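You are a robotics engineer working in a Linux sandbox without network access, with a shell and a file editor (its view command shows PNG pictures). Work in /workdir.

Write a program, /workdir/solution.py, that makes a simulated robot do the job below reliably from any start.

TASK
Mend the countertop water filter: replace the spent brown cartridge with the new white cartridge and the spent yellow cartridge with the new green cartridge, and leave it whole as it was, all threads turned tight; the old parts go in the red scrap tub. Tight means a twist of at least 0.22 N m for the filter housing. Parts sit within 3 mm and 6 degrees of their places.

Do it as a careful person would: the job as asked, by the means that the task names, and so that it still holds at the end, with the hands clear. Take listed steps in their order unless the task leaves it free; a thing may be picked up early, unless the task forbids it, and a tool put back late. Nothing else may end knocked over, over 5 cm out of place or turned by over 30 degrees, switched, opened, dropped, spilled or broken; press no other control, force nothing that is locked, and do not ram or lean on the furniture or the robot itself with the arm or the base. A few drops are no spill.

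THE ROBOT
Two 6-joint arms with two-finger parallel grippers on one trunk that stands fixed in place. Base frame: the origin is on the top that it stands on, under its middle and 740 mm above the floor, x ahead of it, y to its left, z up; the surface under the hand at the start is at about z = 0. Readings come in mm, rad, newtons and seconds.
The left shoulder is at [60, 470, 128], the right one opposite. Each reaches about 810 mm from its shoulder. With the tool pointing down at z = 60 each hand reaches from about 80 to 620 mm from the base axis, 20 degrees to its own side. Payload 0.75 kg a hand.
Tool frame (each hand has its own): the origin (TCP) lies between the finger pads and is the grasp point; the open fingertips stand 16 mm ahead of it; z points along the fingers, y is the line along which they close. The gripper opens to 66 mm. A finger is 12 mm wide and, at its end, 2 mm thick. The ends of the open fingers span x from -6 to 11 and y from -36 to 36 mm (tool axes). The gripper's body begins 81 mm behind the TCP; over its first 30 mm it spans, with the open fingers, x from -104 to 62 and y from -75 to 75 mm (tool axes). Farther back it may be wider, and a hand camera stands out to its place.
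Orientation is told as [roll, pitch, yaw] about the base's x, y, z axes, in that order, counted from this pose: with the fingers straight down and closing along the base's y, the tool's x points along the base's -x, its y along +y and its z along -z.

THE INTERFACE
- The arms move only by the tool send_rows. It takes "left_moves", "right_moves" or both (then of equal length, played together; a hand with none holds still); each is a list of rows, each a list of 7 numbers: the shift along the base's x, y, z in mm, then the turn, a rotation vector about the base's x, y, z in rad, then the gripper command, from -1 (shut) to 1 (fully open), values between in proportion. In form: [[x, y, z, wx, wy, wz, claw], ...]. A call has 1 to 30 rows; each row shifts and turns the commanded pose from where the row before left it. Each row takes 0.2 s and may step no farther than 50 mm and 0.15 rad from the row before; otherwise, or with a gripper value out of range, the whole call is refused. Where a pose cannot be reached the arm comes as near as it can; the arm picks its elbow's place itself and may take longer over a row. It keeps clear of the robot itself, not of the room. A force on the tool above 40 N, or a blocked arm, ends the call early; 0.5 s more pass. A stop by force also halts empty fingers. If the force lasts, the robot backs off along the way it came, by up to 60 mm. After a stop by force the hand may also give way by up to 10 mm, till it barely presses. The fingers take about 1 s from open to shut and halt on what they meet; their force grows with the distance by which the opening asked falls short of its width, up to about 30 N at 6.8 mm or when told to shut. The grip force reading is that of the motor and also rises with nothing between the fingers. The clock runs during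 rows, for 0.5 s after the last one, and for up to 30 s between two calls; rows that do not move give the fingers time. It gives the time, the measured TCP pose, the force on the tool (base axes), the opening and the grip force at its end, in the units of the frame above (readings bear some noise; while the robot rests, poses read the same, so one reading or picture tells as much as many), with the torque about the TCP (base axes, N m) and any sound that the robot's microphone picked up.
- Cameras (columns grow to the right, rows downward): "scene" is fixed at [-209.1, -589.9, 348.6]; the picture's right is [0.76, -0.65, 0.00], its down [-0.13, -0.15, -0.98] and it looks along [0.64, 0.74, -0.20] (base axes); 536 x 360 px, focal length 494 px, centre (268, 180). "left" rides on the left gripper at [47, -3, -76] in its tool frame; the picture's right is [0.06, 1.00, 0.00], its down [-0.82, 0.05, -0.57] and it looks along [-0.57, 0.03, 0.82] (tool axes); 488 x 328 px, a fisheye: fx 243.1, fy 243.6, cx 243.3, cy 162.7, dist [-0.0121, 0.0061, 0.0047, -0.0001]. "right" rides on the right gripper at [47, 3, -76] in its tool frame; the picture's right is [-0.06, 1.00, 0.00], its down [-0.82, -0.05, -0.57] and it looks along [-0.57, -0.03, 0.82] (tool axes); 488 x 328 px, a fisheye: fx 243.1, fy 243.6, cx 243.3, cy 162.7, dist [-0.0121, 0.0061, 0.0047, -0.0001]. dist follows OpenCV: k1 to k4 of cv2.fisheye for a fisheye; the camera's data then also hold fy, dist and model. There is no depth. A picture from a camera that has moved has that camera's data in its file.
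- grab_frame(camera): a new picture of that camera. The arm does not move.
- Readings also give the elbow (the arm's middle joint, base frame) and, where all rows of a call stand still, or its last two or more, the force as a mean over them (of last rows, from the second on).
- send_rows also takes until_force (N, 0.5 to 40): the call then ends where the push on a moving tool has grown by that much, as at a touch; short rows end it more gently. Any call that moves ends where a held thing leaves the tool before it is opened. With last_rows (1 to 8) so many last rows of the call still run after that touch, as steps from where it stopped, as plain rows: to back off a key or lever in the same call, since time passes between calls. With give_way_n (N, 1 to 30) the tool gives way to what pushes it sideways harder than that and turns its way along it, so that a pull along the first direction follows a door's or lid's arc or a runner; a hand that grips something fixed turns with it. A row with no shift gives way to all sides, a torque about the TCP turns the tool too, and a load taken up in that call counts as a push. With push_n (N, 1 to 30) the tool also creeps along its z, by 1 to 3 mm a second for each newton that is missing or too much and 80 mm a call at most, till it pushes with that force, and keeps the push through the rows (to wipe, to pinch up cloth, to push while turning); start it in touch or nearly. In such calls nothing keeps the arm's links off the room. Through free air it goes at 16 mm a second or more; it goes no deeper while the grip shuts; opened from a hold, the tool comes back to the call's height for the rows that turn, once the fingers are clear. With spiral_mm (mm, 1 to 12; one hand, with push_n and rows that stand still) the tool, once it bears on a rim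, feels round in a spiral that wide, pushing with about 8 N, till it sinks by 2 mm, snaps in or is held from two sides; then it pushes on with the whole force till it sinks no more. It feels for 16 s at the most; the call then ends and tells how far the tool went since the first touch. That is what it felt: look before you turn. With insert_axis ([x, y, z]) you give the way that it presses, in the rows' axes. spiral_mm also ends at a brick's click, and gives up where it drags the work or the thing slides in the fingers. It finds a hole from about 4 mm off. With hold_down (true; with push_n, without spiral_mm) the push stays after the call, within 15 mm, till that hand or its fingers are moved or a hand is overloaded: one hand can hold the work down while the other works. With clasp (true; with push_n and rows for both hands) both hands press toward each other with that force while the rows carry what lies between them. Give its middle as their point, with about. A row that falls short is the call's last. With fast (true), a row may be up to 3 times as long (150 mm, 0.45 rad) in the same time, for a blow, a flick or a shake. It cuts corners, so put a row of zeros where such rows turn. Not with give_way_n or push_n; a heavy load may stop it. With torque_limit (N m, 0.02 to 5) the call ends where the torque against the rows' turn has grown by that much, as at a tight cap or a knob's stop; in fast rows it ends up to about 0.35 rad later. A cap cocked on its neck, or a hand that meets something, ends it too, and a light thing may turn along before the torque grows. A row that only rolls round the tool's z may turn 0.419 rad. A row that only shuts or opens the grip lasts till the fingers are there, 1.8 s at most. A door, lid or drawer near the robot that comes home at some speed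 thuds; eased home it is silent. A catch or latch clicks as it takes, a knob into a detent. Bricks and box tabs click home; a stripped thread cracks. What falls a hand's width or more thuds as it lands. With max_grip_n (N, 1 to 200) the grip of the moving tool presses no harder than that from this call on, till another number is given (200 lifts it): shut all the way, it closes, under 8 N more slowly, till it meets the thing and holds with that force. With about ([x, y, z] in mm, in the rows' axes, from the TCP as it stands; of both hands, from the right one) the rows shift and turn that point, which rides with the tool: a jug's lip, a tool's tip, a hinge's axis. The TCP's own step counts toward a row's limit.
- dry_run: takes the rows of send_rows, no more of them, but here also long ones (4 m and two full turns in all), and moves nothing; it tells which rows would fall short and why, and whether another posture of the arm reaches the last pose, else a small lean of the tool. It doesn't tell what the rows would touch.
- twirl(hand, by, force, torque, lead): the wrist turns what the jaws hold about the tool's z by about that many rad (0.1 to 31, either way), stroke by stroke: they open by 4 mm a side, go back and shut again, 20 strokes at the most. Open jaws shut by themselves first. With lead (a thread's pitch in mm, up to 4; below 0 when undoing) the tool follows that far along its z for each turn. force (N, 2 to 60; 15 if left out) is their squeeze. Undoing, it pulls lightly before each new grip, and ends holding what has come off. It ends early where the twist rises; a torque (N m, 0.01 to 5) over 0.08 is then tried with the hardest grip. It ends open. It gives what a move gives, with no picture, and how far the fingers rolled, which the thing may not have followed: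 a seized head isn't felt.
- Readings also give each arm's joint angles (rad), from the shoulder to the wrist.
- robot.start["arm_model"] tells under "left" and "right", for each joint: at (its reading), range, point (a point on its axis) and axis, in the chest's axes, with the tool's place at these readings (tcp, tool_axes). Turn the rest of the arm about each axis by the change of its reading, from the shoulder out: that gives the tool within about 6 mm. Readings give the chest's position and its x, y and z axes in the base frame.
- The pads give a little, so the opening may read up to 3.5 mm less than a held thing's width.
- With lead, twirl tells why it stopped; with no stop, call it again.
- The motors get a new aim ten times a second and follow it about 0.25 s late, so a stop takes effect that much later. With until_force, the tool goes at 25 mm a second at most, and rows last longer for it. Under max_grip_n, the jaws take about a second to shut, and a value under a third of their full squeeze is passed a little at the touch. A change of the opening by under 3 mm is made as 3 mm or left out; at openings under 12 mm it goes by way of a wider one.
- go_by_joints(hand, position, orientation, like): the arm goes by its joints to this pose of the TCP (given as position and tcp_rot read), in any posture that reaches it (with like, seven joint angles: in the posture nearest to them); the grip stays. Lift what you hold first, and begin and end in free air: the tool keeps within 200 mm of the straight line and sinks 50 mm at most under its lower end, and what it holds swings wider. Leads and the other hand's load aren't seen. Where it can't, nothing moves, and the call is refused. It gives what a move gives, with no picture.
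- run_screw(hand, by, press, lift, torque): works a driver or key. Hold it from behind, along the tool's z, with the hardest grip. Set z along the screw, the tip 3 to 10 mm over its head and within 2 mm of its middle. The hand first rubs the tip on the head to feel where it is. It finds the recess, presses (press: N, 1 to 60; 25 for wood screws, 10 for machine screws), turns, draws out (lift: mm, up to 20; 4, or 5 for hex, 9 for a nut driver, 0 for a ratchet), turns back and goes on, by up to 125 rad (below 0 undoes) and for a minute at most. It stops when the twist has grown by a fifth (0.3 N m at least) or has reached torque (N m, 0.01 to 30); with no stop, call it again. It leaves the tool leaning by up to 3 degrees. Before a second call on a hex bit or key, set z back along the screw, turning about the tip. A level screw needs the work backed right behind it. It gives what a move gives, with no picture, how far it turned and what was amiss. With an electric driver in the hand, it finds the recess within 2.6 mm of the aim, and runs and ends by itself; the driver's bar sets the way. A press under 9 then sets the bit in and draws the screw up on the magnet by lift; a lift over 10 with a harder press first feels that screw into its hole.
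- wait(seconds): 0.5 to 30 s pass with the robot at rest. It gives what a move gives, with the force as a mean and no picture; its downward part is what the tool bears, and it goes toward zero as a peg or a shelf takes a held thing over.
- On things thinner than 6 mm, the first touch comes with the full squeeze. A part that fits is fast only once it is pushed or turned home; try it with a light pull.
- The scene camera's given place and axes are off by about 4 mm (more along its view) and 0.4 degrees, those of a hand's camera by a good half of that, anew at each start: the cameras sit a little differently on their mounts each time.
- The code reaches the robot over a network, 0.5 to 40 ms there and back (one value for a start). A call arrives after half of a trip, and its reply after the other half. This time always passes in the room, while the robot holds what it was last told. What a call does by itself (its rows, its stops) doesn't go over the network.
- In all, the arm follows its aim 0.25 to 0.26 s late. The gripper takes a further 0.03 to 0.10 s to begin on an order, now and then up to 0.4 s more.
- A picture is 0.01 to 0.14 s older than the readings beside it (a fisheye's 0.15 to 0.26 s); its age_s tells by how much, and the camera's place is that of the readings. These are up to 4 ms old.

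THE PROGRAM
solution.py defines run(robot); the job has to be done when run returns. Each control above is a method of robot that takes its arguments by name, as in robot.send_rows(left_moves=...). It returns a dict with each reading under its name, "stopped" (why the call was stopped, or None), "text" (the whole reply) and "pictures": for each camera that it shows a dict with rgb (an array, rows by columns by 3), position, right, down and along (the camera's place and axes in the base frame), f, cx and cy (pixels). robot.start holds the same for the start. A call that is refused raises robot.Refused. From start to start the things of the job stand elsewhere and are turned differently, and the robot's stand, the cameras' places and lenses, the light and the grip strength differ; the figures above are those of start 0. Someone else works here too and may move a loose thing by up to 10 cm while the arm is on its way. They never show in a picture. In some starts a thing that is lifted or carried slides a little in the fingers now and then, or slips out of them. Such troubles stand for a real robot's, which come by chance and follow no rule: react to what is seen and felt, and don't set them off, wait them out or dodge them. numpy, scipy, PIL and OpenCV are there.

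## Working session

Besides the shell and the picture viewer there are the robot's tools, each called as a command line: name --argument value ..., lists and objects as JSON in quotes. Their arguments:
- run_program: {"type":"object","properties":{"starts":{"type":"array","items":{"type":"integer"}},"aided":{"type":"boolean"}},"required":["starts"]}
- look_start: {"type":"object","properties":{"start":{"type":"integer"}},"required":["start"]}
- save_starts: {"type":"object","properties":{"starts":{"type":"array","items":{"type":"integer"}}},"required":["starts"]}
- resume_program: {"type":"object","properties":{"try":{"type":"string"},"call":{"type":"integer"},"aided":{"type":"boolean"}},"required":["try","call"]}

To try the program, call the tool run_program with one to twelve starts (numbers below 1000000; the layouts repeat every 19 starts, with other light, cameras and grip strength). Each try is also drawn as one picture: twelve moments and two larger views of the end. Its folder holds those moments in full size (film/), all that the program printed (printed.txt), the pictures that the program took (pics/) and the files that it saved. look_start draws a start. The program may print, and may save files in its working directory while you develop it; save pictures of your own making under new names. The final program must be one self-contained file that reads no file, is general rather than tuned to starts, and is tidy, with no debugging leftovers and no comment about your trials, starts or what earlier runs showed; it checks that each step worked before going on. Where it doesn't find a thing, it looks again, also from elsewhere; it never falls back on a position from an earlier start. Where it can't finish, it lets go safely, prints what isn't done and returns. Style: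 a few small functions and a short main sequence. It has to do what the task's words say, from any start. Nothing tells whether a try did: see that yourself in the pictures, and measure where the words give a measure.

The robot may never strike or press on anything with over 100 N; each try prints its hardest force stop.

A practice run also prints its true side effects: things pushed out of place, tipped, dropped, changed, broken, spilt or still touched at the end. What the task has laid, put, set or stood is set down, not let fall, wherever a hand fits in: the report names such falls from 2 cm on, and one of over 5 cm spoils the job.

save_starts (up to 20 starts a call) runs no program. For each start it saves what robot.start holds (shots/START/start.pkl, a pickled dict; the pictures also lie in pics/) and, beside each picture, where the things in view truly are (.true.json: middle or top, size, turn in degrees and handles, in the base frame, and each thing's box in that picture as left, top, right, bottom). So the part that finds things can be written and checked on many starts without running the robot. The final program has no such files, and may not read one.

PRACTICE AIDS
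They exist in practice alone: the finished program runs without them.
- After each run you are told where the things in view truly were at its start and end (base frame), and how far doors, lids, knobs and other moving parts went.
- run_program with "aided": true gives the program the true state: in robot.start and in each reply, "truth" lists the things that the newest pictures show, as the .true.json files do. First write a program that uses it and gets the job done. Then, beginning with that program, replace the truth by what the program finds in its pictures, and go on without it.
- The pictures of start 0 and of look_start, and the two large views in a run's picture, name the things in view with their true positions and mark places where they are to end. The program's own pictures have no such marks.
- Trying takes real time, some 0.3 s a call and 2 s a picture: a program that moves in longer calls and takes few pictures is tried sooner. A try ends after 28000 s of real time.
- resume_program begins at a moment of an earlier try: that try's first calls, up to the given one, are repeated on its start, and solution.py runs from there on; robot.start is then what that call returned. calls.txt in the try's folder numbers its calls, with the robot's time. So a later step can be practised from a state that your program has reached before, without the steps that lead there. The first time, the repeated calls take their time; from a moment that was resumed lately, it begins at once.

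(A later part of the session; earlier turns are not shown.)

```bash
cd /workdir && wc -l src/*.py && cat src/1_head.py src/2_arm.py
```

```text
   75 src/1_head.py
  229 src/2_arm.py
  403 src/3_vision.py
   74 src/4_world.py
  112 src/5_moves.py
  131 src/6_looks.py
  318 src/7_skills.py
   86 src/9_dev.py
 1428 total
"""Replace the two spent cartridges of the countertop water filter.

The hand cameras survey the table; the filter's known shape serves to calibrate
both arms.  For each cartridge the nearer arm unscrews and parks the housing, lays
the spent cartridge in the tub, seats the new one and screws the housing tight.
What one arm can't reach is passed to the other by way of the table.
Lengths are in mm, angles in rad, places in the base frame.
"""
import itertools

import cv2
import numpy as np
from scipy.optimize import least_squares
from scipy.spatial.transform import Rotation

UP = np.array([0.0, 0.0, 1.0])
DOWN = np.diag([-1.0, 1.0, -1.0])   # tool axes with the fingers straight down
OPEN = 66.0

# The filter's frame lies on the table under the middle socket, with y toward the inlet.
BASE_HALF_WIDTH, BASE_ENDS, BASE_TOP, BASE_FILLET = 55.1, (-195.6, 135.3), 38.0, 8.0
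SOCKETS = {"yellow": -85.0, "black": 0.0, "brown": 85.0}
LABEL_X, LABEL_HALF = -41.2, (7.1, 18.1)
NECK_TOP, SEAL_TOP, SPOUT_Y = 55.0, 42.0, -165.0
THREAD_RISE, THREAD_TURN = 9.0, 6 * np.pi
CARTRIDGE, HOUSING = (16.5, 95.0), (27.0, 112.0)   # radius, length
COLLAR = (29.5, -3.0), (25.3, 5.0), (21.5, 14.0)   # radius and height outside, on and inside a housing's white ring
TUB_SIZE, TUB_FLOOR = np.array([160.0, 125.0, 40.0]), 4.0
TABLE_EDGE = -70.0
SEEN = 0.4     # the evidence from which on a thing counts as seen
TIGHT = 0.55   # N m as read, which includes the wrist's friction
GRIP_DEPTH, STROKE = 15.0, 5.7   # from a thing's top to the TCP; the last joint's range


class Trouble(Exception):
    """A step that can't be done."""


def rot(vector):
    return Rotation.from_rotvec(vector).as_matrix()


def unrot(matrix):
    return Rotation.from_matrix(matrix).as_rotvec()


def norm(vectors):
    return np.linalg.norm(vectors, axis=-1)


def unit(vectors):
    return vectors / (norm(vectors)[..., None] + 1e-9)


def ramp(values, low, high):
    return np.clip((values - low) / (high - low), 0, 1)


def lattice(*axes):
    return np.stack(np.meshgrid(*axes, indexing="ij"), -1).reshape(-1, len(axes))


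def level(angles):
    return np.stack([np.cos(angles), np.sin(angles), np.zeros_like(angles)], -1)


def placed(pose, points):
    """Base-frame places of points given in the frame of a flat pose (x, y, yaw)."""
    return np.asarray(points, float) @ rot(UP * pose[2]).T + [pose[0], pose[1], 0]


def relative(pose, points):
    return (np.asarray(points, float) - [pose[0], pose[1], 0]) @ rot(UP * pose[2])


# ---------------------------------------------------------------- arms

class Arm:
    """One arm: its kinematics, its calibration and moves that allow for joint friction."""

    JOINTS = [0, 1, 3, 4, 5, 6]
    STILL = np.array([1.5, 3.0, 2.5, 2.5, 2.5, 8.0]) * 1e-3   # joint errors not worth a move

    def __init__(self, robot, side):
        self.robot, self.side = robot, side
        start, model = robot.start, robot.start["arm_model"][side]
        chest, origin = np.array(start["chest axes"]).T, np.array(start["chest position"])
        self.q0, self.limits = (np.array(model[key])[self.JOINTS] for key in ("at", "range"))
        self.points = np.array(model["point"])[self.JOINTS] @ chest.T + origin
        self.axes = unit(np.array(model["axis"])[self.JOINTS] @ chest.T)
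        self.tool = rot(unrot(chest @ np.array(model["tool_axes"]).T)), chest @ model["tcp"] + origin
        self.shoulder, self.hand = self.points[1], norm(self.tool[1] - self.points[4])
        self.span = norm(np.diff(self.points[[1, 2, 4]], axis=0)).sum() - 8   # from shoulder to wrist at most
        self.spin = np.sign(self.axes[5] @ self.tool[0][:, 2])   # the last joint's way about the tool's z
        self.calibration = np.zeros(12)   # joint offsets, then the camera's turn and shift on its mount
        self.lag_up = np.array([5.0, -5.0, -3.0, 2.0, 2.0, 6.0]) * 1e-3   # command less angle, by direction
        self.lag_down = np.array([-6.0, -22.0, -18.0, -2.0, -1.0, -6.0]) * 1e-3
        self.opening, self.held = OPEN, None
        self.note(start)
        self.command, self.synced = self.angles.copy(), False
        picture = start["pictures"][side]
        R = Rotation.from_euler("xyz", start[side + "_tcp_rot"]).as_matrix() @ DOWN
        camera = rot(unrot(np.array([picture[key] for key in ("right", "down", "along")]).T))
        self.mount = R.T @ camera, R.T @ (np.array(picture["position"]) - start[side + "_position"])

    def note(self, reply):
        self.reply = reply
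        self.angles = np.array(reply[self.side + "_joint angles"])[self.JOINTS]
        self.gap = reply[self.side + "_finger_gap"]
        if reply["stopped"]:
            self.command, self.synced = self.angles.copy(), False

    @property
    def q(self):
        """The true joint angles."""
        return self.angles + self.calibration[:6]

    def chain(self, q):
        """Tool axes, TCP, joint axes and joint points for one or many postures."""
        q = np.asarray(q)
        turns = rot((self.axes * (q - self.q0)[..., None]).reshape(-1, 3)).reshape(*q.shape, 3, 3)
        R, shift = np.broadcast_to(np.eye(3), (*q.shape[:-1], 3, 3)), 0.0
        axes, points = [], []
        for j, (axis, point) in enumerate(zip(self.axes, self.points)):
            axes.append(R @ axis)
            points.append(R @ point + shift)
            R = R @ turns[..., j, :, :]
            shift = points[-1] - R @ point
        return R @ self.tool[0], R @ self.tool[1] + shift, np.stack(axes, -2), np.stack(points, -2)

    def pose(self, q=None):
        return self.chain(self.q if q is None else q)[:2]

    def camera(self, angles, calibration):
        R, p = self.pose(angles + calibration[:6])
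        return R @ rot(calibration[6:9]) @ self.mount[0], p + R @ (self.mount[1] + calibration[9:])

    def solve(self, R, p, seed=None):
        """The posture that puts the tool at a pose, or None."""
        wrist = p - R[:, 2] * self.hand - self.shoulder
        if norm(wrist) > self.span:
            return None
        if seed is None:
            was = self.points[4] - self.shoulder
            swing = np.arctan2(np.cross(was, wrist) @ self.axes[0], was[:2] @ wrist[:2])
            q = np.array([self.q0[0] + swing, 0.1, 1.4, 0.0, 1.6, 0.0])
            twist = self.pose(q)[0].T @ R
            q[5] = np.arctan2(twist[1, 0] - twist[0, 1], twist[0, 0] + twist[1, 1]) * self.spin
        else:
            q = np.array(seed)
        for _ in range(30):
            now, tcp, axes, points = self.chain(q)
            jacobian = np.vstack([np.cross(axes, tcp - points).T / 300, axes.T])
            error = np.r_[(p - tcp) / 300, unrot(R @ now.T)]
            if norm(error) < 1e-4:
                if seed is None:
                    q[5] = (q[5] + np.pi) % (2 * np.pi) - np.pi
                reading = q - self.calibration[:6]
                inside = (reading > self.limits[:, 0] + 0.06) & (reading < self.limits[:, 1] - 0.06)
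                return q if inside.all() else None
            step = np.linalg.solve(jacobian.T @ jacobian + 1e-6 * np.eye(6), jacobian.T @ error)
            q += step * min(1, 0.4 / abs(step).max())
        return None

    def reach(self, R, p, seed=None, most=0.3):
        """Like solve, but where the arm is too short the tool leans about its tip."""
        for lean in np.arange(0, most + 0.005, 0.01):
            leaning = rot(lean * unit(np.cross(p - self.shoulder, UP))) @ R
            q = self.solve(leaning, p + (R - leaning) @ self.tip, seed)
            if q is not None or norm(p - R[:, 2] * self.hand - self.shoulder) < self.span:
                return q
        return None

    @property
    def tip(self):
        """The foot of what is held, or else the TCP, in the tool's frame."""
        return self.held.in_hand[0] if self.held else np.zeros(3)

    @property
    def tip_place(self):
        R, p = self.pose()
        return p + R @ self.tip

    def holds(self, thing):
        return abs(self.gap - 2 * thing.radius + 2) < 4

    def sync(self):
        """Make the robot's commanded pose known again; only in free air."""
        if not self.synced:
            command = self.angles + (self.lag_up + self.lag_down) / 2
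            R, p = self.pose(command)
            self.note(self.robot.go_by_joints(
                hand=self.side, position=p.tolist(), like=self.reply[self.side + "_joint angles"],
                orientation=Rotation.from_matrix(R @ DOWN.T).as_euler("xyz").tolist()))
            self.command, self.synced = command, True

    def send(self, commands, **options):
        """Play commanded joint angles, one set a row. False if the robot stopped early."""
        R, p = self.pose(np.vstack([self.command, commands]))
        rows = np.c_[np.diff(p, axis=0), unrot(R[1:] @ R[:-1].transpose(0, 2, 1)),
                     np.full(len(commands), 2 * self.opening / OPEN - 1)]
        self.command = np.array(commands[-1])
        for first in range(0, len(rows), 30):
            self.note(self.robot.send_rows(**{self.side + "_moves": rows[first:first + 30].tolist()}, **options))
            if self.reply["stopped"]:
                return False
        return True

    def follow(self, postures, learn=True):
        """Pass through postures, one a row, leading each joint by its friction lag."""
        before, reached, lag = self.angles, self.q, self.command - self.angles
        commands = []
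        for q in postures:
            moves = abs(q - reached) > self.STILL
            lag = np.where(moves, np.where(q > reached, self.lag_up, self.lag_down), lag)
            reached = np.where(moves, q, reached)
            commands.append(reached - self.calibration[:6] + lag)
        if not self.send(commands + commands[-1:]):
            raise Trouble(f"the {self.side} arm was stopped: {self.reply['stopped']}")
        if learn:
            seen, moved = self.command - self.angles, self.angles - before
            rising = lag == self.lag_up
            self.lag_up = np.where(rising & (moved > 0.002), seen, np.maximum(self.lag_up, seen))
            self.lag_down = np.where(~rising & (moved < -0.002), seen, np.minimum(self.lag_down, seen))

    def swing(self, goal, step=28.0):
        """Go to a posture, straight in the joints."""
        R, p = self.pose(np.linspace(self.q, goal, 12))
        turn = norm(unrot(R[1:] @ R[:-1].transpose(0, 2, 1))).max()
        rows = int(11 * max(norm(np.diff(p, axis=0)).max() / step, turn / 0.095) * 1.25) + 1
        self.follow(self.q + np.outer(eased(rows), goal - self.q))

    def line(self, R, p, step=14.0, learn=True):
        """Go to a pose along a straight line."""
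        R0, p0 = self.pose()
        turn, postures = unrot(R @ R0.T), [self.q]
        for part in eased(int(max(norm(p - p0) / step, norm(turn) / 0.07) * 1.25) + 1):
            postures.append(self.reach(rot(turn * part) @ R0, p0 + (p - p0) * part, postures[-1]))
            if postures[-1] is None:
                raise Trouble(f"a place is out of the {self.side} arm's reach")
        self.follow(postures[1:], learn)

    def settle(self, R, p, within=0.8):
        """Creep in free air till the tool's tip is at its place."""
        for _ in range(5):
            now, tcp, axes, points = self.chain(self.q)
            miss = p + R @ self.tip - tcp - now @ self.tip
            tilt = 0 if self.solve(R, p, self.q) is None else norm(unrot(R @ now.T)[:2])
            levers = np.cross(axes, tcp + now @ self.tip - points)[3:5, :2]
            bend = np.linalg.lstsq(levers.T, miss[:2], rcond=0.2)[0]   # the wrist has the least friction
            if abs(miss[2]) > 4 or tilt > 0.016 or norm(miss[:2]) > 3:
                self.line(R, p)
            elif norm(miss[:2]) > within and (abs(bend) > self.STILL[3:5]).any():
                self.follow([self.q + np.r_[0, 0, 0, bend, 0]])
            else:
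                return

    def shift(self, way, step=6.0):
        """Shift the commanded pose, whatever the tool touches."""
        (R, p), commands = self.pose(self.command), [self.command]
        for part in np.linspace(0, 1, int(norm(way) / step) + 2)[1:]:
            commands.append(self.reach(R, p + way * part, commands[-1]))
            if commands[-1] is None:
                raise Trouble(f"a place is out of the {self.side} arm's reach")
        if not self.send(commands[1:] + commands[-1:]):
            raise Trouble(f"the {self.side} arm was stopped: {self.reply['stopped']}")

    def lower(self, height):
        """Go on down till the tool's tip meets something, expected at a height. Gives how far above that it is."""
        stalls = 0
        while stalls < (1 if self.tip_place[2] < height + 4 else 2) and self.tip_place[2] > height - 12:
            was = self.tip_place[2]
            self.shift(-4 * UP, 2.1)
            stalls = stalls + 1 if was - self.tip_place[2] < 1.2 else 0
        return self.tip_place[2] - height

    def relax(self):
        """Stop pressing, and stay."""
        self.send([self.angles + (self.lag_up + self.lag_down) / 2] * 2)

    def roll(self, angle, rise=0.0, step=0.38, **options):
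        """Turn the last joint to an angle while the tool rises. False if the robot stopped early."""
        rows = int(abs(angle - self.command[5]) / step) + 1
        R, p = self.pose(self.command)
        goal = self.solve(R, p + UP * rise, self.command)
        goal = self.command.copy() if goal is None else goal
        goal[5] = angle
        return self.send(np.linspace(self.command, goal, rows + 1)[1:], **options)

    def grip(self, opening, **options):
        self.opening = opening
        self.send([self.command] * 2, **options)

    def look(self):
        self.note(self.robot.wait(seconds=0.5))   # a picture is older than the readings
        return View(self, self.robot.grab_frame(camera=self.side)["pictures"][self.side])


def eased(rows):
    """Parts of the way after each row of a move that starts and ends gently."""
    parts = np.arange(1, rows + 1) / rows
    return parts - 0.25 * np.sin(2 * np.pi * parts) / (2 * np.pi)
```

```bash
cd /workdir && cat src/3_vision.py
```

```text
# ---------------------------------------------------------------- pictures

class View:
    """A hand camera's picture with the posture it was taken from."""

    def __init__(self, arm, picture):
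        self.arm, self.lens, self.angles = arm, picture, arm.angles
        self.rgb = np.asarray(picture["rgb"], np.float32)
        self.maps = {}
        self.aim()
        rows, columns = np.indices(self.rgb.shape[:2])
        self.clear = (np.hypot(columns - picture["cx"], rows - picture["cy"]) < 1.05 * picture["f"]).astype(np.uint8)
        cv2.rectangle(self.clear, (0, 0), (columns.max(), rows.max()), 0, 5)
        finger = np.array([(12, -1, 18), (12, 6, 18), (-7, -1, 18), (20, 44, -35), (22, 60, -74),
                           (-40, 60, -74), (-25, 0, -70)]) + [0, arm.gap / 2, 0]
        outline = np.vstack([np.linspace(a, b, 5) for a, b in itertools.combinations(finger, 2)])
        R, p = arm.pose()
        for side in (-1, 1):
            hull = cv2.convexHull(self.project(outline * [1, side, 1] @ R.T + p).astype(np.int32))
            cv2.fillConvexPoly(self.clear, hull, 0)

    def hide(self, thing):
        outline = self.project(contour(thing, thing.foot[None], thing.axis[None], self.eye, 8)[0][0])
        outline = (outline[:, None] + lattice([-4, 4], [-4, 4])).reshape(-1, 2)
        cv2.fillConvexPoly(self.clear, cv2.convexHull(outline.astype(np.int32)), 0)

    def aim(self):
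        self.R, self.eye = self.arm.camera(self.angles, self.arm.calibration)

    def project(self, points, camera=None):
        R, eye = camera or (self.R, self.eye)
        ray = (points - eye) @ R
        off = np.hypot(ray[..., 0], ray[..., 1]) + 1e-9
        angle = np.minimum(np.arctan2(off, ray[..., 2]), 1.7)
        scale = angle * np.polyval([*self.lens["dist"][::-1], 1], angle ** 2) / off
        return ray[..., :2] * scale[..., None] * [self.lens["f"], self.lens["fy"]] + [self.lens["cx"], self.lens["cy"]]

    def sees(self, pixels):
        return sample(self.clear, pixels) > 0

    def map(self, name, blur=0.0):
        """How much each pixel looks like a colour (0 to 1), or the picture's edge tensor."""
        if (name, blur) not in self.maps:
            if blur:
                image = cv2.GaussianBlur(self.map(name), (0, 0), blur)
            else:
                image = edge_tensor(self.rgb) if name == "edges" else likeness(self.rgb, self.clear, name)
            self.maps[name, blur] = image
        return self.maps[name, blur]


def sample(image, pixels):
    flat = pixels.reshape(-1, 2).astype(np.float32)
    padded = np.pad(flat, ((0, 1024 - len(flat) % 1024), (0, 0))).reshape(-1, 1024, 2)
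    values = cv2.remap(image, padded, None, cv2.INTER_LINEAR)
    return values.reshape(-1, *image.shape[2:])[:len(flat)].reshape(pixels.shape[:-1] + image.shape[2:])


def likeness(rgb, clear, colour):
    logs = np.log(rgb + 12)
    grey = (clear > 0) & (np.ptp(logs, axis=2) < 0.3) & (rgb[..., 1] > 45)
    table = np.median(logs[grey], axis=0) if grey.sum() > 500 else np.full(3, 4.9, np.float32)
    r, g, b = np.moveaxis(logs - table, -1, 0)
    if colour == "glow":
        return np.min([r, g, b], axis=0)
    if colour == "blue":
        return ramp(np.minimum(b - r, 2.5 * (b - g)), 0.12, 0.5)
    if colour == "red":
        return ramp(r - np.maximum(g, b), 0.45, 0.8) * ramp(g - b, 0.45, 0.3)
    if colour == "green":
        return ramp(g - np.maximum(r, b), 0.1, 0.35)
    if colour == "yellow":
        return ramp(g - b, 0.25, 0.55) * ramp(abs(r - g - 0.1), 0.32, 0.2)
    if colour == "brown":
        return ramp(r - g, 0.14, 0.3) * ramp(g - b, 0.1, 0.25) * ramp(g, 0.1, -0.1)
    return ramp(6 * (r - b) + 1.2 * g, -0.3, 1.3) * ramp(np.ptp([r, g, b], axis=0), 0.42, 0.3)


def edge_tensor(rgb):
    logs = cv2.GaussianBlur(np.log(rgb + 25), (0, 0), 0.8)
    across, down = (cv2.Sobel(logs, cv2.CV_32F, *order, scale=0.125) for order in ((1, 0), (0, 1)))
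    return np.dstack([(across * across).mean(2), (across * down).mean(2), (down * down).mean(2)])


def table_map(views, colour, height, cells):
    """Over each cell of the table, at a height: 1 if the views show a colour, -1 if not, 0 if it is unseen."""
    points = np.c_[cells, np.full(len(cells), height)]
    total, count = 0.0, 0.01
    for view in views:
        pixels = view.project(points)
        seen = view.sees(pixels) * (view.eye[2] / norm(points - view.eye)) ** 2
        total, count = total + seen * (2 * sample(view.map(colour), pixels) - 1), count + seen
    return total / count


def find_slab(views, colour, height, size, step=4.0):
    """Flat pose (x, y, yaw) of the rectangle of a colour and size, and how well it fits (up to 1)."""
    xs, ys = np.arange(-150, 700, step), np.arange(-550, 550, step)
    shown = table_map(views, colour, height, lattice(xs, ys)).reshape(len(xs), len(ys)).astype(np.float32)
    shown = np.maximum(shown, 0.3 * shown)
    span = np.arange(-int(norm(size) / 2 / step) - 6, int(norm(size) / 2 / step) + 7) * step
    best = (-1.0, None)
    for yaw in np.arange(-np.pi / 2, np.pi / 2, np.pi / 60):
        beyond = (abs(lattice(span, span) @ rot(UP * yaw)[:2, :2]) - np.divide(size, 2)).max(1)
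        kernel = np.where(beyond < 20, ramp(beyond, step / 2, -step / 2) * 2 - 1, 0) / (beyond < 20).sum()
        _, score, _, (j, i) = cv2.minMaxLoc(cv2.filter2D(shown, -1, kernel.reshape(len(span), -1)))
        best = max(best, (score, [xs[i], ys[j], yaw]), key=lambda found: found[0])
    return np.array(best[1]), best[0]


# ---------------------------------------------------------------- seeing the filter

OUTLINE, LABEL, TOP = range(3)


def filter_edges(eye, tops):
    """Edge points of the filter seen from a place in its frame: points, tangents, inward ways, kinds."""
    edges = []
    lengthwise = np.linspace(BASE_ENDS[0] + 12, BASE_ENDS[1] - 12, 60)
    crosswise = np.linspace(12 - BASE_HALF_WIDTH, BASE_HALF_WIDTH - 12, 20)
    for out, offset in zip(level(np.arange(4) * np.pi / 2),
                           (BASE_HALF_WIDTH, BASE_ENDS[1], BASE_HALF_WIDTH, -BASE_ENDS[0])):
        along, long = abs(out[[1, 0, 2]]), abs(out[0]) > 0.5
        middle = out * (offset - BASE_FILLET) + UP * (BASE_FILLET if eye @ out > offset else BASE_TOP - BASE_FILLET)
        sight = (eye - middle) * (1 - along)
        graze = unit(np.cross(along, sight))
        graze = graze * np.sign(graze @ out) + unit(sight) * BASE_FILLET / norm(sight)
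        edges.append((middle + BASE_FILLET * graze + np.outer(lengthwise if long else crosswise, along),
                      along, -graze, OUTLINE))
        reach, half = LABEL_HALF if long else LABEL_HALF[::-1]
        for y in SOCKETS.values():
            spread = np.outer(np.linspace(2.5 - half, half - 2.5, 10 if long else 5), along)
            edges.append(([LABEL_X, y, BASE_TOP + 0.3] + out * reach + spread, along, out, LABEL))
    for y in tops:   # the far half of a cartridge's top, where the housing's lid shows it
        out = level(np.arctan2(y - eye[1], -eye[0]) + np.linspace(-1.8, 1.8, 29))
        points = [0, y, BASE_TOP + CARTRIDGE[1] - 1.7] + 16.3 * out
        shown = norm((points + (eye - points) * 22 / (eye[2] - points[0, 2]))[:, :2] - [0, y]) < 22
        edges.append((points[shown], np.cross(UP, out)[shown], -out[shown], TOP))
    points, along, inward = (np.vstack([np.broadcast_to(e[k], e[0].shape) for e in edges]) for k in range(3))
    return points, along, inward, np.concatenate([np.full(len(e[0]), e[3]) for e in edges])


def behind(points, eye, thing, margin=3.5):
    """Which points a thing hides."""
    sights = points + np.linspace(0, 1, 40)[:, None, None] * (eye - points)
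    return (thing.distance(sights) < margin).any(0)


def match_edges(world, view, reach):
    """Look for the filter's edges within some pixels: model points, pixels found, normals, number sought."""
    pose = world.filter
    model, along, inward, kinds = filter_edges(relative(pose, view.eye), world.sealed())
    pixels, ahead, within = (view.project(placed(pose, model + way / 2)) for way in (0, along, inward))
    normals = unit(ahead - pixels)[:, ::-1] * [1, -1]
    normals *= np.sign(((within - pixels) * normals).sum(1))[:, None]
    sought = view.sees(pixels) & ((kinds == OUTLINE) | (reach < 9))
    for thing in world.screens():
        sought[sought] &= ~behind(placed(pose, model[sought]), view.eye, thing) | (kinds[sought] == TOP)
    model, inward, pixels, normals, kinds = (a[sought] for a in (model, inward, pixels, normals, kinds))
    offsets = np.arange(-reach - 4, reach + 4.1, 0.5)
    lines = pixels[:, None] + offsets[:, None] * normals[:, None]
    blue = view.map("blue") if reach < 9 else cv2.morphologyEx(view.map("blue"), cv2.MORPH_CLOSE, np.ones((19, 19)))
    inside, colours = sample(blue, lines), sample(view.rgb, lines)
    on_top = kinds == TOP
    if on_top.any():
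        spots = (model + 16.3 * inward)[on_top, None] + lattice([-8, 0, 8], [-8, 0, 8], [1.7])
        own = np.median(sample(view.rgb, view.project(placed(pose, spots))), axis=1)[:, None]
        inside[on_top] = ramp(norm(np.log((colours[on_top] + 15) / (own + 15))), 0.48, 0.08)
    steps = (inside[:, 13:-3] + inside[:, 11:-5] - inside[:, 5:-11] - inside[:, 3:-13]) / 2
    index = (steps * (1 - 0.3 * abs(offsets[8:-8]) / reach)).argmax(1) + 8
    for _ in range(2):   # to a fraction of a pixel, by how the two sides' colours mix
        window = np.take_along_axis(colours, (index[:, None] + np.arange(-4, 5))[..., None], 1)
        change = window[:, -2:].mean(1, keepdims=True) - window[:, :2].mean(1, keepdims=True)
        mix = ((window - window[:, :2].mean(1, keepdims=True)) * change).sum(2) / ((change ** 2).sum(2) + 1e-6)
        found = offsets[index] + 4.5 * (0.5 - np.clip(mix, 0, 1).mean(1))
        index = np.clip(np.round(2 * (found - offsets[0])).astype(int), 4, len(offsets) - 5)
    good = (steps.max(1) > 0.36) & view.sees(pixels + (found - 3)[:, None] * normals)
    return model[good], (pixels + found[:, None] * normals)[good], normals[good], len(model)


CALIBRATION_SPREAD = np.r_[np.radians([1.2, 0.8, 0.8, 2.5, 2.5, 3.0, 0.3, 0.3, 0.3]), 2.5, 2.5, 2.5]


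def adjust(world, views, matches, arms, soft):
    """Fit the filter's pose and the given arms' calibration to matched edges; gives the misses in pixels."""
    first = world.filter.copy()
    spread = np.r_[(50.0, 50.0, 0.3) if len(views) > 1 else (8.0, 8.0, 0.006), np.tile(CALIBRATION_SPREAD, len(arms))]

    def misses(x):
        state, parts = dict(zip(arms, (x * spread)[3:].reshape(-1, 12))), []
        for view, (model, pixels, normals, _) in zip(views, matches):
            camera = view.arm.camera(view.angles, state[view.arm]) if arms else None
            parts.append(((view.project(placed(first + (x * spread)[:3], model), camera) - pixels) * normals).sum(1))
        return np.concatenate(parts)

    def cost(x):
        miss = misses(x) / soft
        return np.r_[0.3 * np.sign(miss) * np.sqrt(np.log1p(miss ** 2)), x]

    x = np.concatenate([np.zeros(3)] + [arm.calibration for arm in arms]) / spread
    x = least_squares(cost, x, max_nfev=8, x_scale="jac").x
    world.set_filter(first + (x * spread)[:3])
    for arm, values in zip(arms, (x * spread)[3:].reshape(-1, 12)):
        arm.calibration = values
    for view in views:
        view.aim()
    return misses(x)


def align_filter(world, views, reaches, arms=()):
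    """Refine the filter's pose and the given arms' calibration. True if most of its edges fit."""
    for reach in reaches:
        matches = [match_edges(world, view, reach) for view in views]
        fitting = (abs(adjust(world, views, matches, arms, max(0.6, reach / 4))) < 1.8).sum()
    world.fit = fitting, fitting / max(1, sum(match[3] for match in matches))
    return fitting > max(25, 0.65 * sum(match[3] for match in matches))


def find_filter(world, views, arms=()):
    """Find the filter anywhere in the views; with arms, calibrate them on it."""
    middle = np.mean(BASE_ENDS)
    slab, _ = find_slab(views, "blue", BASE_TOP, (2 * BASE_HALF_WIDTH, np.ptp(BASE_ENDS)))
    world.set_filter(np.r_[placed(slab, [0, -middle, 0])[:2], slab[2]])
    align_filter(world, views, (24, 16, 10), arms)
    turned = np.r_[placed(world.filter, [0, 2 * middle, 0])[:2], world.filter[2] + np.pi]
    label = [LABEL_X, SOCKETS["yellow"], 0] + lattice([-5, 0, 5], [-12, 0, 12], [0])
    world.set_filter(max(world.filter, turned, key=lambda pose: (
        table_map(views, "green", BASE_TOP, placed(pose, label)[:, :2]).clip(0).mean() + 0.1 * np.cos(pose[2]))))
    return align_filter(world, views, (8, 5, 3), arms)


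def calibrate(world, views):
    """Calibrate each arm on the filter by itself, then bring the two to agree."""
    matches = []
    for arm in world.arms:
        own = [view for view in views if view.arm is arm]
        find_filter(world, own, [arm])
        matches += [match_edges(world, view, 3) for view in own]
    adjust(world, views, matches, world.arms, 30.0)
    return align_filter(world, views, (8, 5, 3), world.arms)


# ---------------------------------------------------------------- seeing cartridges and housings

class Thing:
    """A cylinder with the middle of its foot at `foot` and its axis toward its top."""

    def __init__(self, name, size, foot=None, axis=UP, colour=None):
        self.name, (self.radius, self.length), self.colour = name, size, colour
        self.foot, self.axis = foot, axis
        self.lost = foot is None   # whether it has to be sought before it is taken
        self.socket = None         # the socket that it sits in or on
        self.rise = 0.0            # how far a housing is up its thread
        self.in_hand = None        # foot and axis in the tool's frame while it is held

    def at(self, part):
        return self.foot + self.axis * self.length * part

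    def distance(self, points):
        along = (points - self.foot) @ self.axis
        radial = norm(points - self.foot - along[..., None] * self.axis) - self.radius
        return box_distance(np.stack([radial, abs(along - self.length / 2) - self.length / 2], -1))


def box_distance(beyond):
    return norm(np.maximum(beyond, 0)) + np.minimum(beyond.max(-1), 0)


def radial_ways(feet, axes, eye, angles):
    """For many poses, the ways out from the axis at some angles from the side that faces the eye."""
    near = unit(np.cross(axes, np.cross(eye - feet, axes)))[:, None]
    return np.cos(angles)[..., None] * near + np.sin(angles)[..., None] * np.cross(axes[:, None], near)


def contour(thing, feet, axes, eye, count):
    """Points on the outline of a thing at many poses, and its tangents, in six runs of `count` points."""
    height = ((eye - feet) * axes).sum(-1, keepdims=True)
    graze = np.arccos(np.minimum(thing.radius / (norm(np.cross(eye - feet, axes))[:, None] + 1e-9), 1))
    spread = np.linspace(-1, 1, 2 * count)
    rims = [np.where(faces, np.pi + (np.pi - graze) * spread, graze * spread)
            for faces in (height < 0, height > thing.length)]
    out = radial_ways(feet, axes, eye, np.hstack([*rims, graze * np.ones(count), -graze * np.ones(count)]))
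    sides = np.linspace(8, thing.length - 8, count)
    heights = np.r_[np.full(2 * count, 1.2), np.full(2 * count, thing.length - 1.5), sides, sides]
    along = np.where((np.arange(6 * count) < 4 * count)[:, None], np.cross(axes[:, None], out), axes[:, None])
    return feet[:, None] + heights[:, None] * axes[:, None] + (thing.radius - 0.2) * out, along


def squash(values, half):
    return values / (abs(values) + half)


def collar_evidence(view, feet, axes, blur):
    """How much a white ring stands out where a housing's mouth would be (-1 to 1)."""
    out = radial_ways(feet, axes, view.eye, np.linspace(-1.1, 1.1, 9))
    pixels = [view.project(feet[:, None] + radius * out + height * axes[:, None]) for radius, height in COLLAR]
    outer, ring, inner = (sample(view.map("glow", 0.5 * blur), one) for one in pixels)
    return ((squash(ring - inner, 0.15) + 0.6 * squash(ring - outer, 0.15)) / 1.6 * view.sees(pixels[1])).mean(1)


def evidence(view, thing, feet, axes, blur, count):
    """How well a view shows a thing at each of many poses (up to 1), and how much of its outline is in sight."""
    points, along = contour(thing, feet, axes, view.eye, count)
    pixels = view.project(points)
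    tangents = unit(view.project(points + along) - pixels)
    tensor, tx, ty = sample(view.map("edges", blur), pixels), tangents[..., 0], tangents[..., 1]
    lengthwise = tensor[..., 0] * tx * tx + 2 * tensor[..., 1] * tx * ty + tensor[..., 2] * ty * ty
    crosswise = tensor[..., 0] + tensor[..., 2] - lengthwise
    score = squash(np.maximum(np.sqrt(abs(crosswise)) - 1.5 * np.sqrt(abs(lengthwise)), 0), 0.015)
    if thing.colour:
        outward = tangents[..., ::-1] * [1, -1]
        middle = view.project(feet + axes * thing.length / 2)[:, None]
        outward *= np.sign(((pixels - middle) * outward).sum(-1, keepdims=True)) * (1 + 1.5 * blur)
        inner, outer = (sample(view.map(thing.colour, blur), pixels + way) for way in (-outward, outward))
        if thing.in_hand is None:
            score = 0.5 * score * (0.3 + 0.7 * ramp(inner, 0, 0.5)) + 0.5 * squash(inner - outer, 0.15)
        else:   # the hand's shade changes its colour
            score = 0.7 * score + 0.3 * squash(np.maximum(inner - outer, 0), 0.15)
    else:
        score = 0.7 * score + 0.4 * collar_evidence(view, feet, axes, blur)[:, None]
    seen, runs = view.sees(pixels), norm(np.diff(pixels.reshape(len(feet), 6, count, 2), axis=2)).sum(2)
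    weights = seen * np.repeat(ramp(runs, 0, 12), count, 1)
    return (score * weights).sum(1) / np.maximum(weights.sum(1), 1.2 * count), seen.mean(1)


def rate(views, thing, feet, axes, blur=0.5, count=10):
    """The views' evidence for each pose, weighted by how well they can see it."""
    total, weights = 0.0, 0.02
    for view in views:
        score, seen = evidence(view, thing, feet, axes, blur, count)
        weight = seen ** 2 * (300 / norm(feet - view.eye)) ** 2
        total, weights = total + weight * score, weights + weight
    return total / weights


def climb(views, thing, shape, start, spread, stiffness=0.0):
    """Narrow a cloud of pose parameters, which shape() turns into feet and axes, down to: score, foot, axis."""
    random, best, scatter = np.random.default_rng(0), np.array(start, float), np.diag(np.square(spread))
    for blur in (2.5, 2.0, 1.5, 1.0, 0.7, 0.5, 0.5):
        trials = random.multivariate_normal(best, scatter, 20 * len(best) ** 2)
        scores = rate(views, thing, *shape(trials), blur) - stiffness * (((trials - start) / spread) ** 2).sum(1)
        elite = trials[np.argsort(-scores)[:len(trials) // 8]]
        best, scatter = elite.mean(0), 1.5 * np.cov(elite.T) + np.diag(np.square(spread)) / 900
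    feet, axes = shape(best[None])
    return rate(views, thing, feet, axes)[0], feet[0], axes[0]


def peaks(places, scores, count, apart=25.0):
    """Indices of the best scores at places that lie apart."""
    scores, found = scores.copy(), []
    while len(found) < count and scores.max(initial=0) > 0:
        found.append(scores.argmax())
        scores[norm(places - places[found[-1]]) < apart] = 0
    return found


def find_thing(world, views, thing, middle, radius, lying):
    """Best pose of a thing that stands or lies near a place: score, foot, axis."""
    def shape(x):
        axes = level(x[:, 2]) if lying else np.tile(UP, (len(x), 1))
        ground = np.c_[x[:, :2], world.floor(x[:, :2])]
        return ground + lying * (UP * thing.radius - axes * thing.length / 2), axes

    step = 7.0 if lying or radius > 40 else 3.0
    span = np.arange(-(radius // step), radius // step + 1) * step
    trials = lattice(span, span) + middle[:2]
    room = world.vacant(np.c_[trials, world.floor(trials) + thing.radius], thing)
    trials = trials[(room > thing.radius - 10) & (trials[:, 0] > TABLE_EDGE)]
    if lying:
        headings = np.arange(0, np.pi if thing.colour else 2 * np.pi, np.pi / 14)
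        trials = np.c_[np.repeat(trials, len(headings), 0), np.tile(headings, len(trials))]
    found = [(0.0, thing.foot, thing.axis)]
    if len(trials):
        scores = np.concatenate([rate(views, thing, *shape(part), 2.5, 4)
                                 for part in np.array_split(trials, len(trials) // 5000 + 1)])
        found += [climb(views, thing, shape, trials[index], (3.0, 3.0, 0.1)[:2 + lying])
                  for index in peaks(trials[:, :2], scores, 5)]
    return max(found, key=lambda one: one[0])


def rate_in_socket(world, views, thing, key):
    """How well the views show a thing standing loose in or on a socket."""
    foot = world.seat(key, thing) + UP * (0 if thing.colour else THREAD_RISE)
    return climb(views, thing, lambda x: (foot + x, np.tile(UP, (len(x), 1))), np.zeros(3), (1.5, 1.5, 1.0), 0.01)[0]


def measure_hold(view, thing):
    """Refine how a held thing sits between the fingers; it may have slid or pivoted."""
    (R, p), (foot, axis) = view.arm.pose(), thing.in_hand
    pivot = foot - axis * (foot @ axis)

    def shape(x):
        axes = rot(np.outer(x[:, 3], [0, 1, 0])) @ axis
        feet = pivot + np.outer(x[:, 0], np.cross([0, 1, 0], axis)) + np.outer(x[:, 1], [0, 1, 0])
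        return (feet + axes * (foot @ axis + x[:, 2:3])) @ R.T + p, axes @ R.T

    near, far = (climb([view], thing, shape, np.zeros(4), spread, 0.008)
                 for spread in ((1.0, 0.8, 2.0, 0.012), (2.5, 0.8, 6.0, 0.12)))
    score, thing.foot, thing.axis = far if far[0] > near[0] + 0.06 else near
    thing.in_hand = (thing.foot - p) @ R, thing.axis @ R
    return score
```

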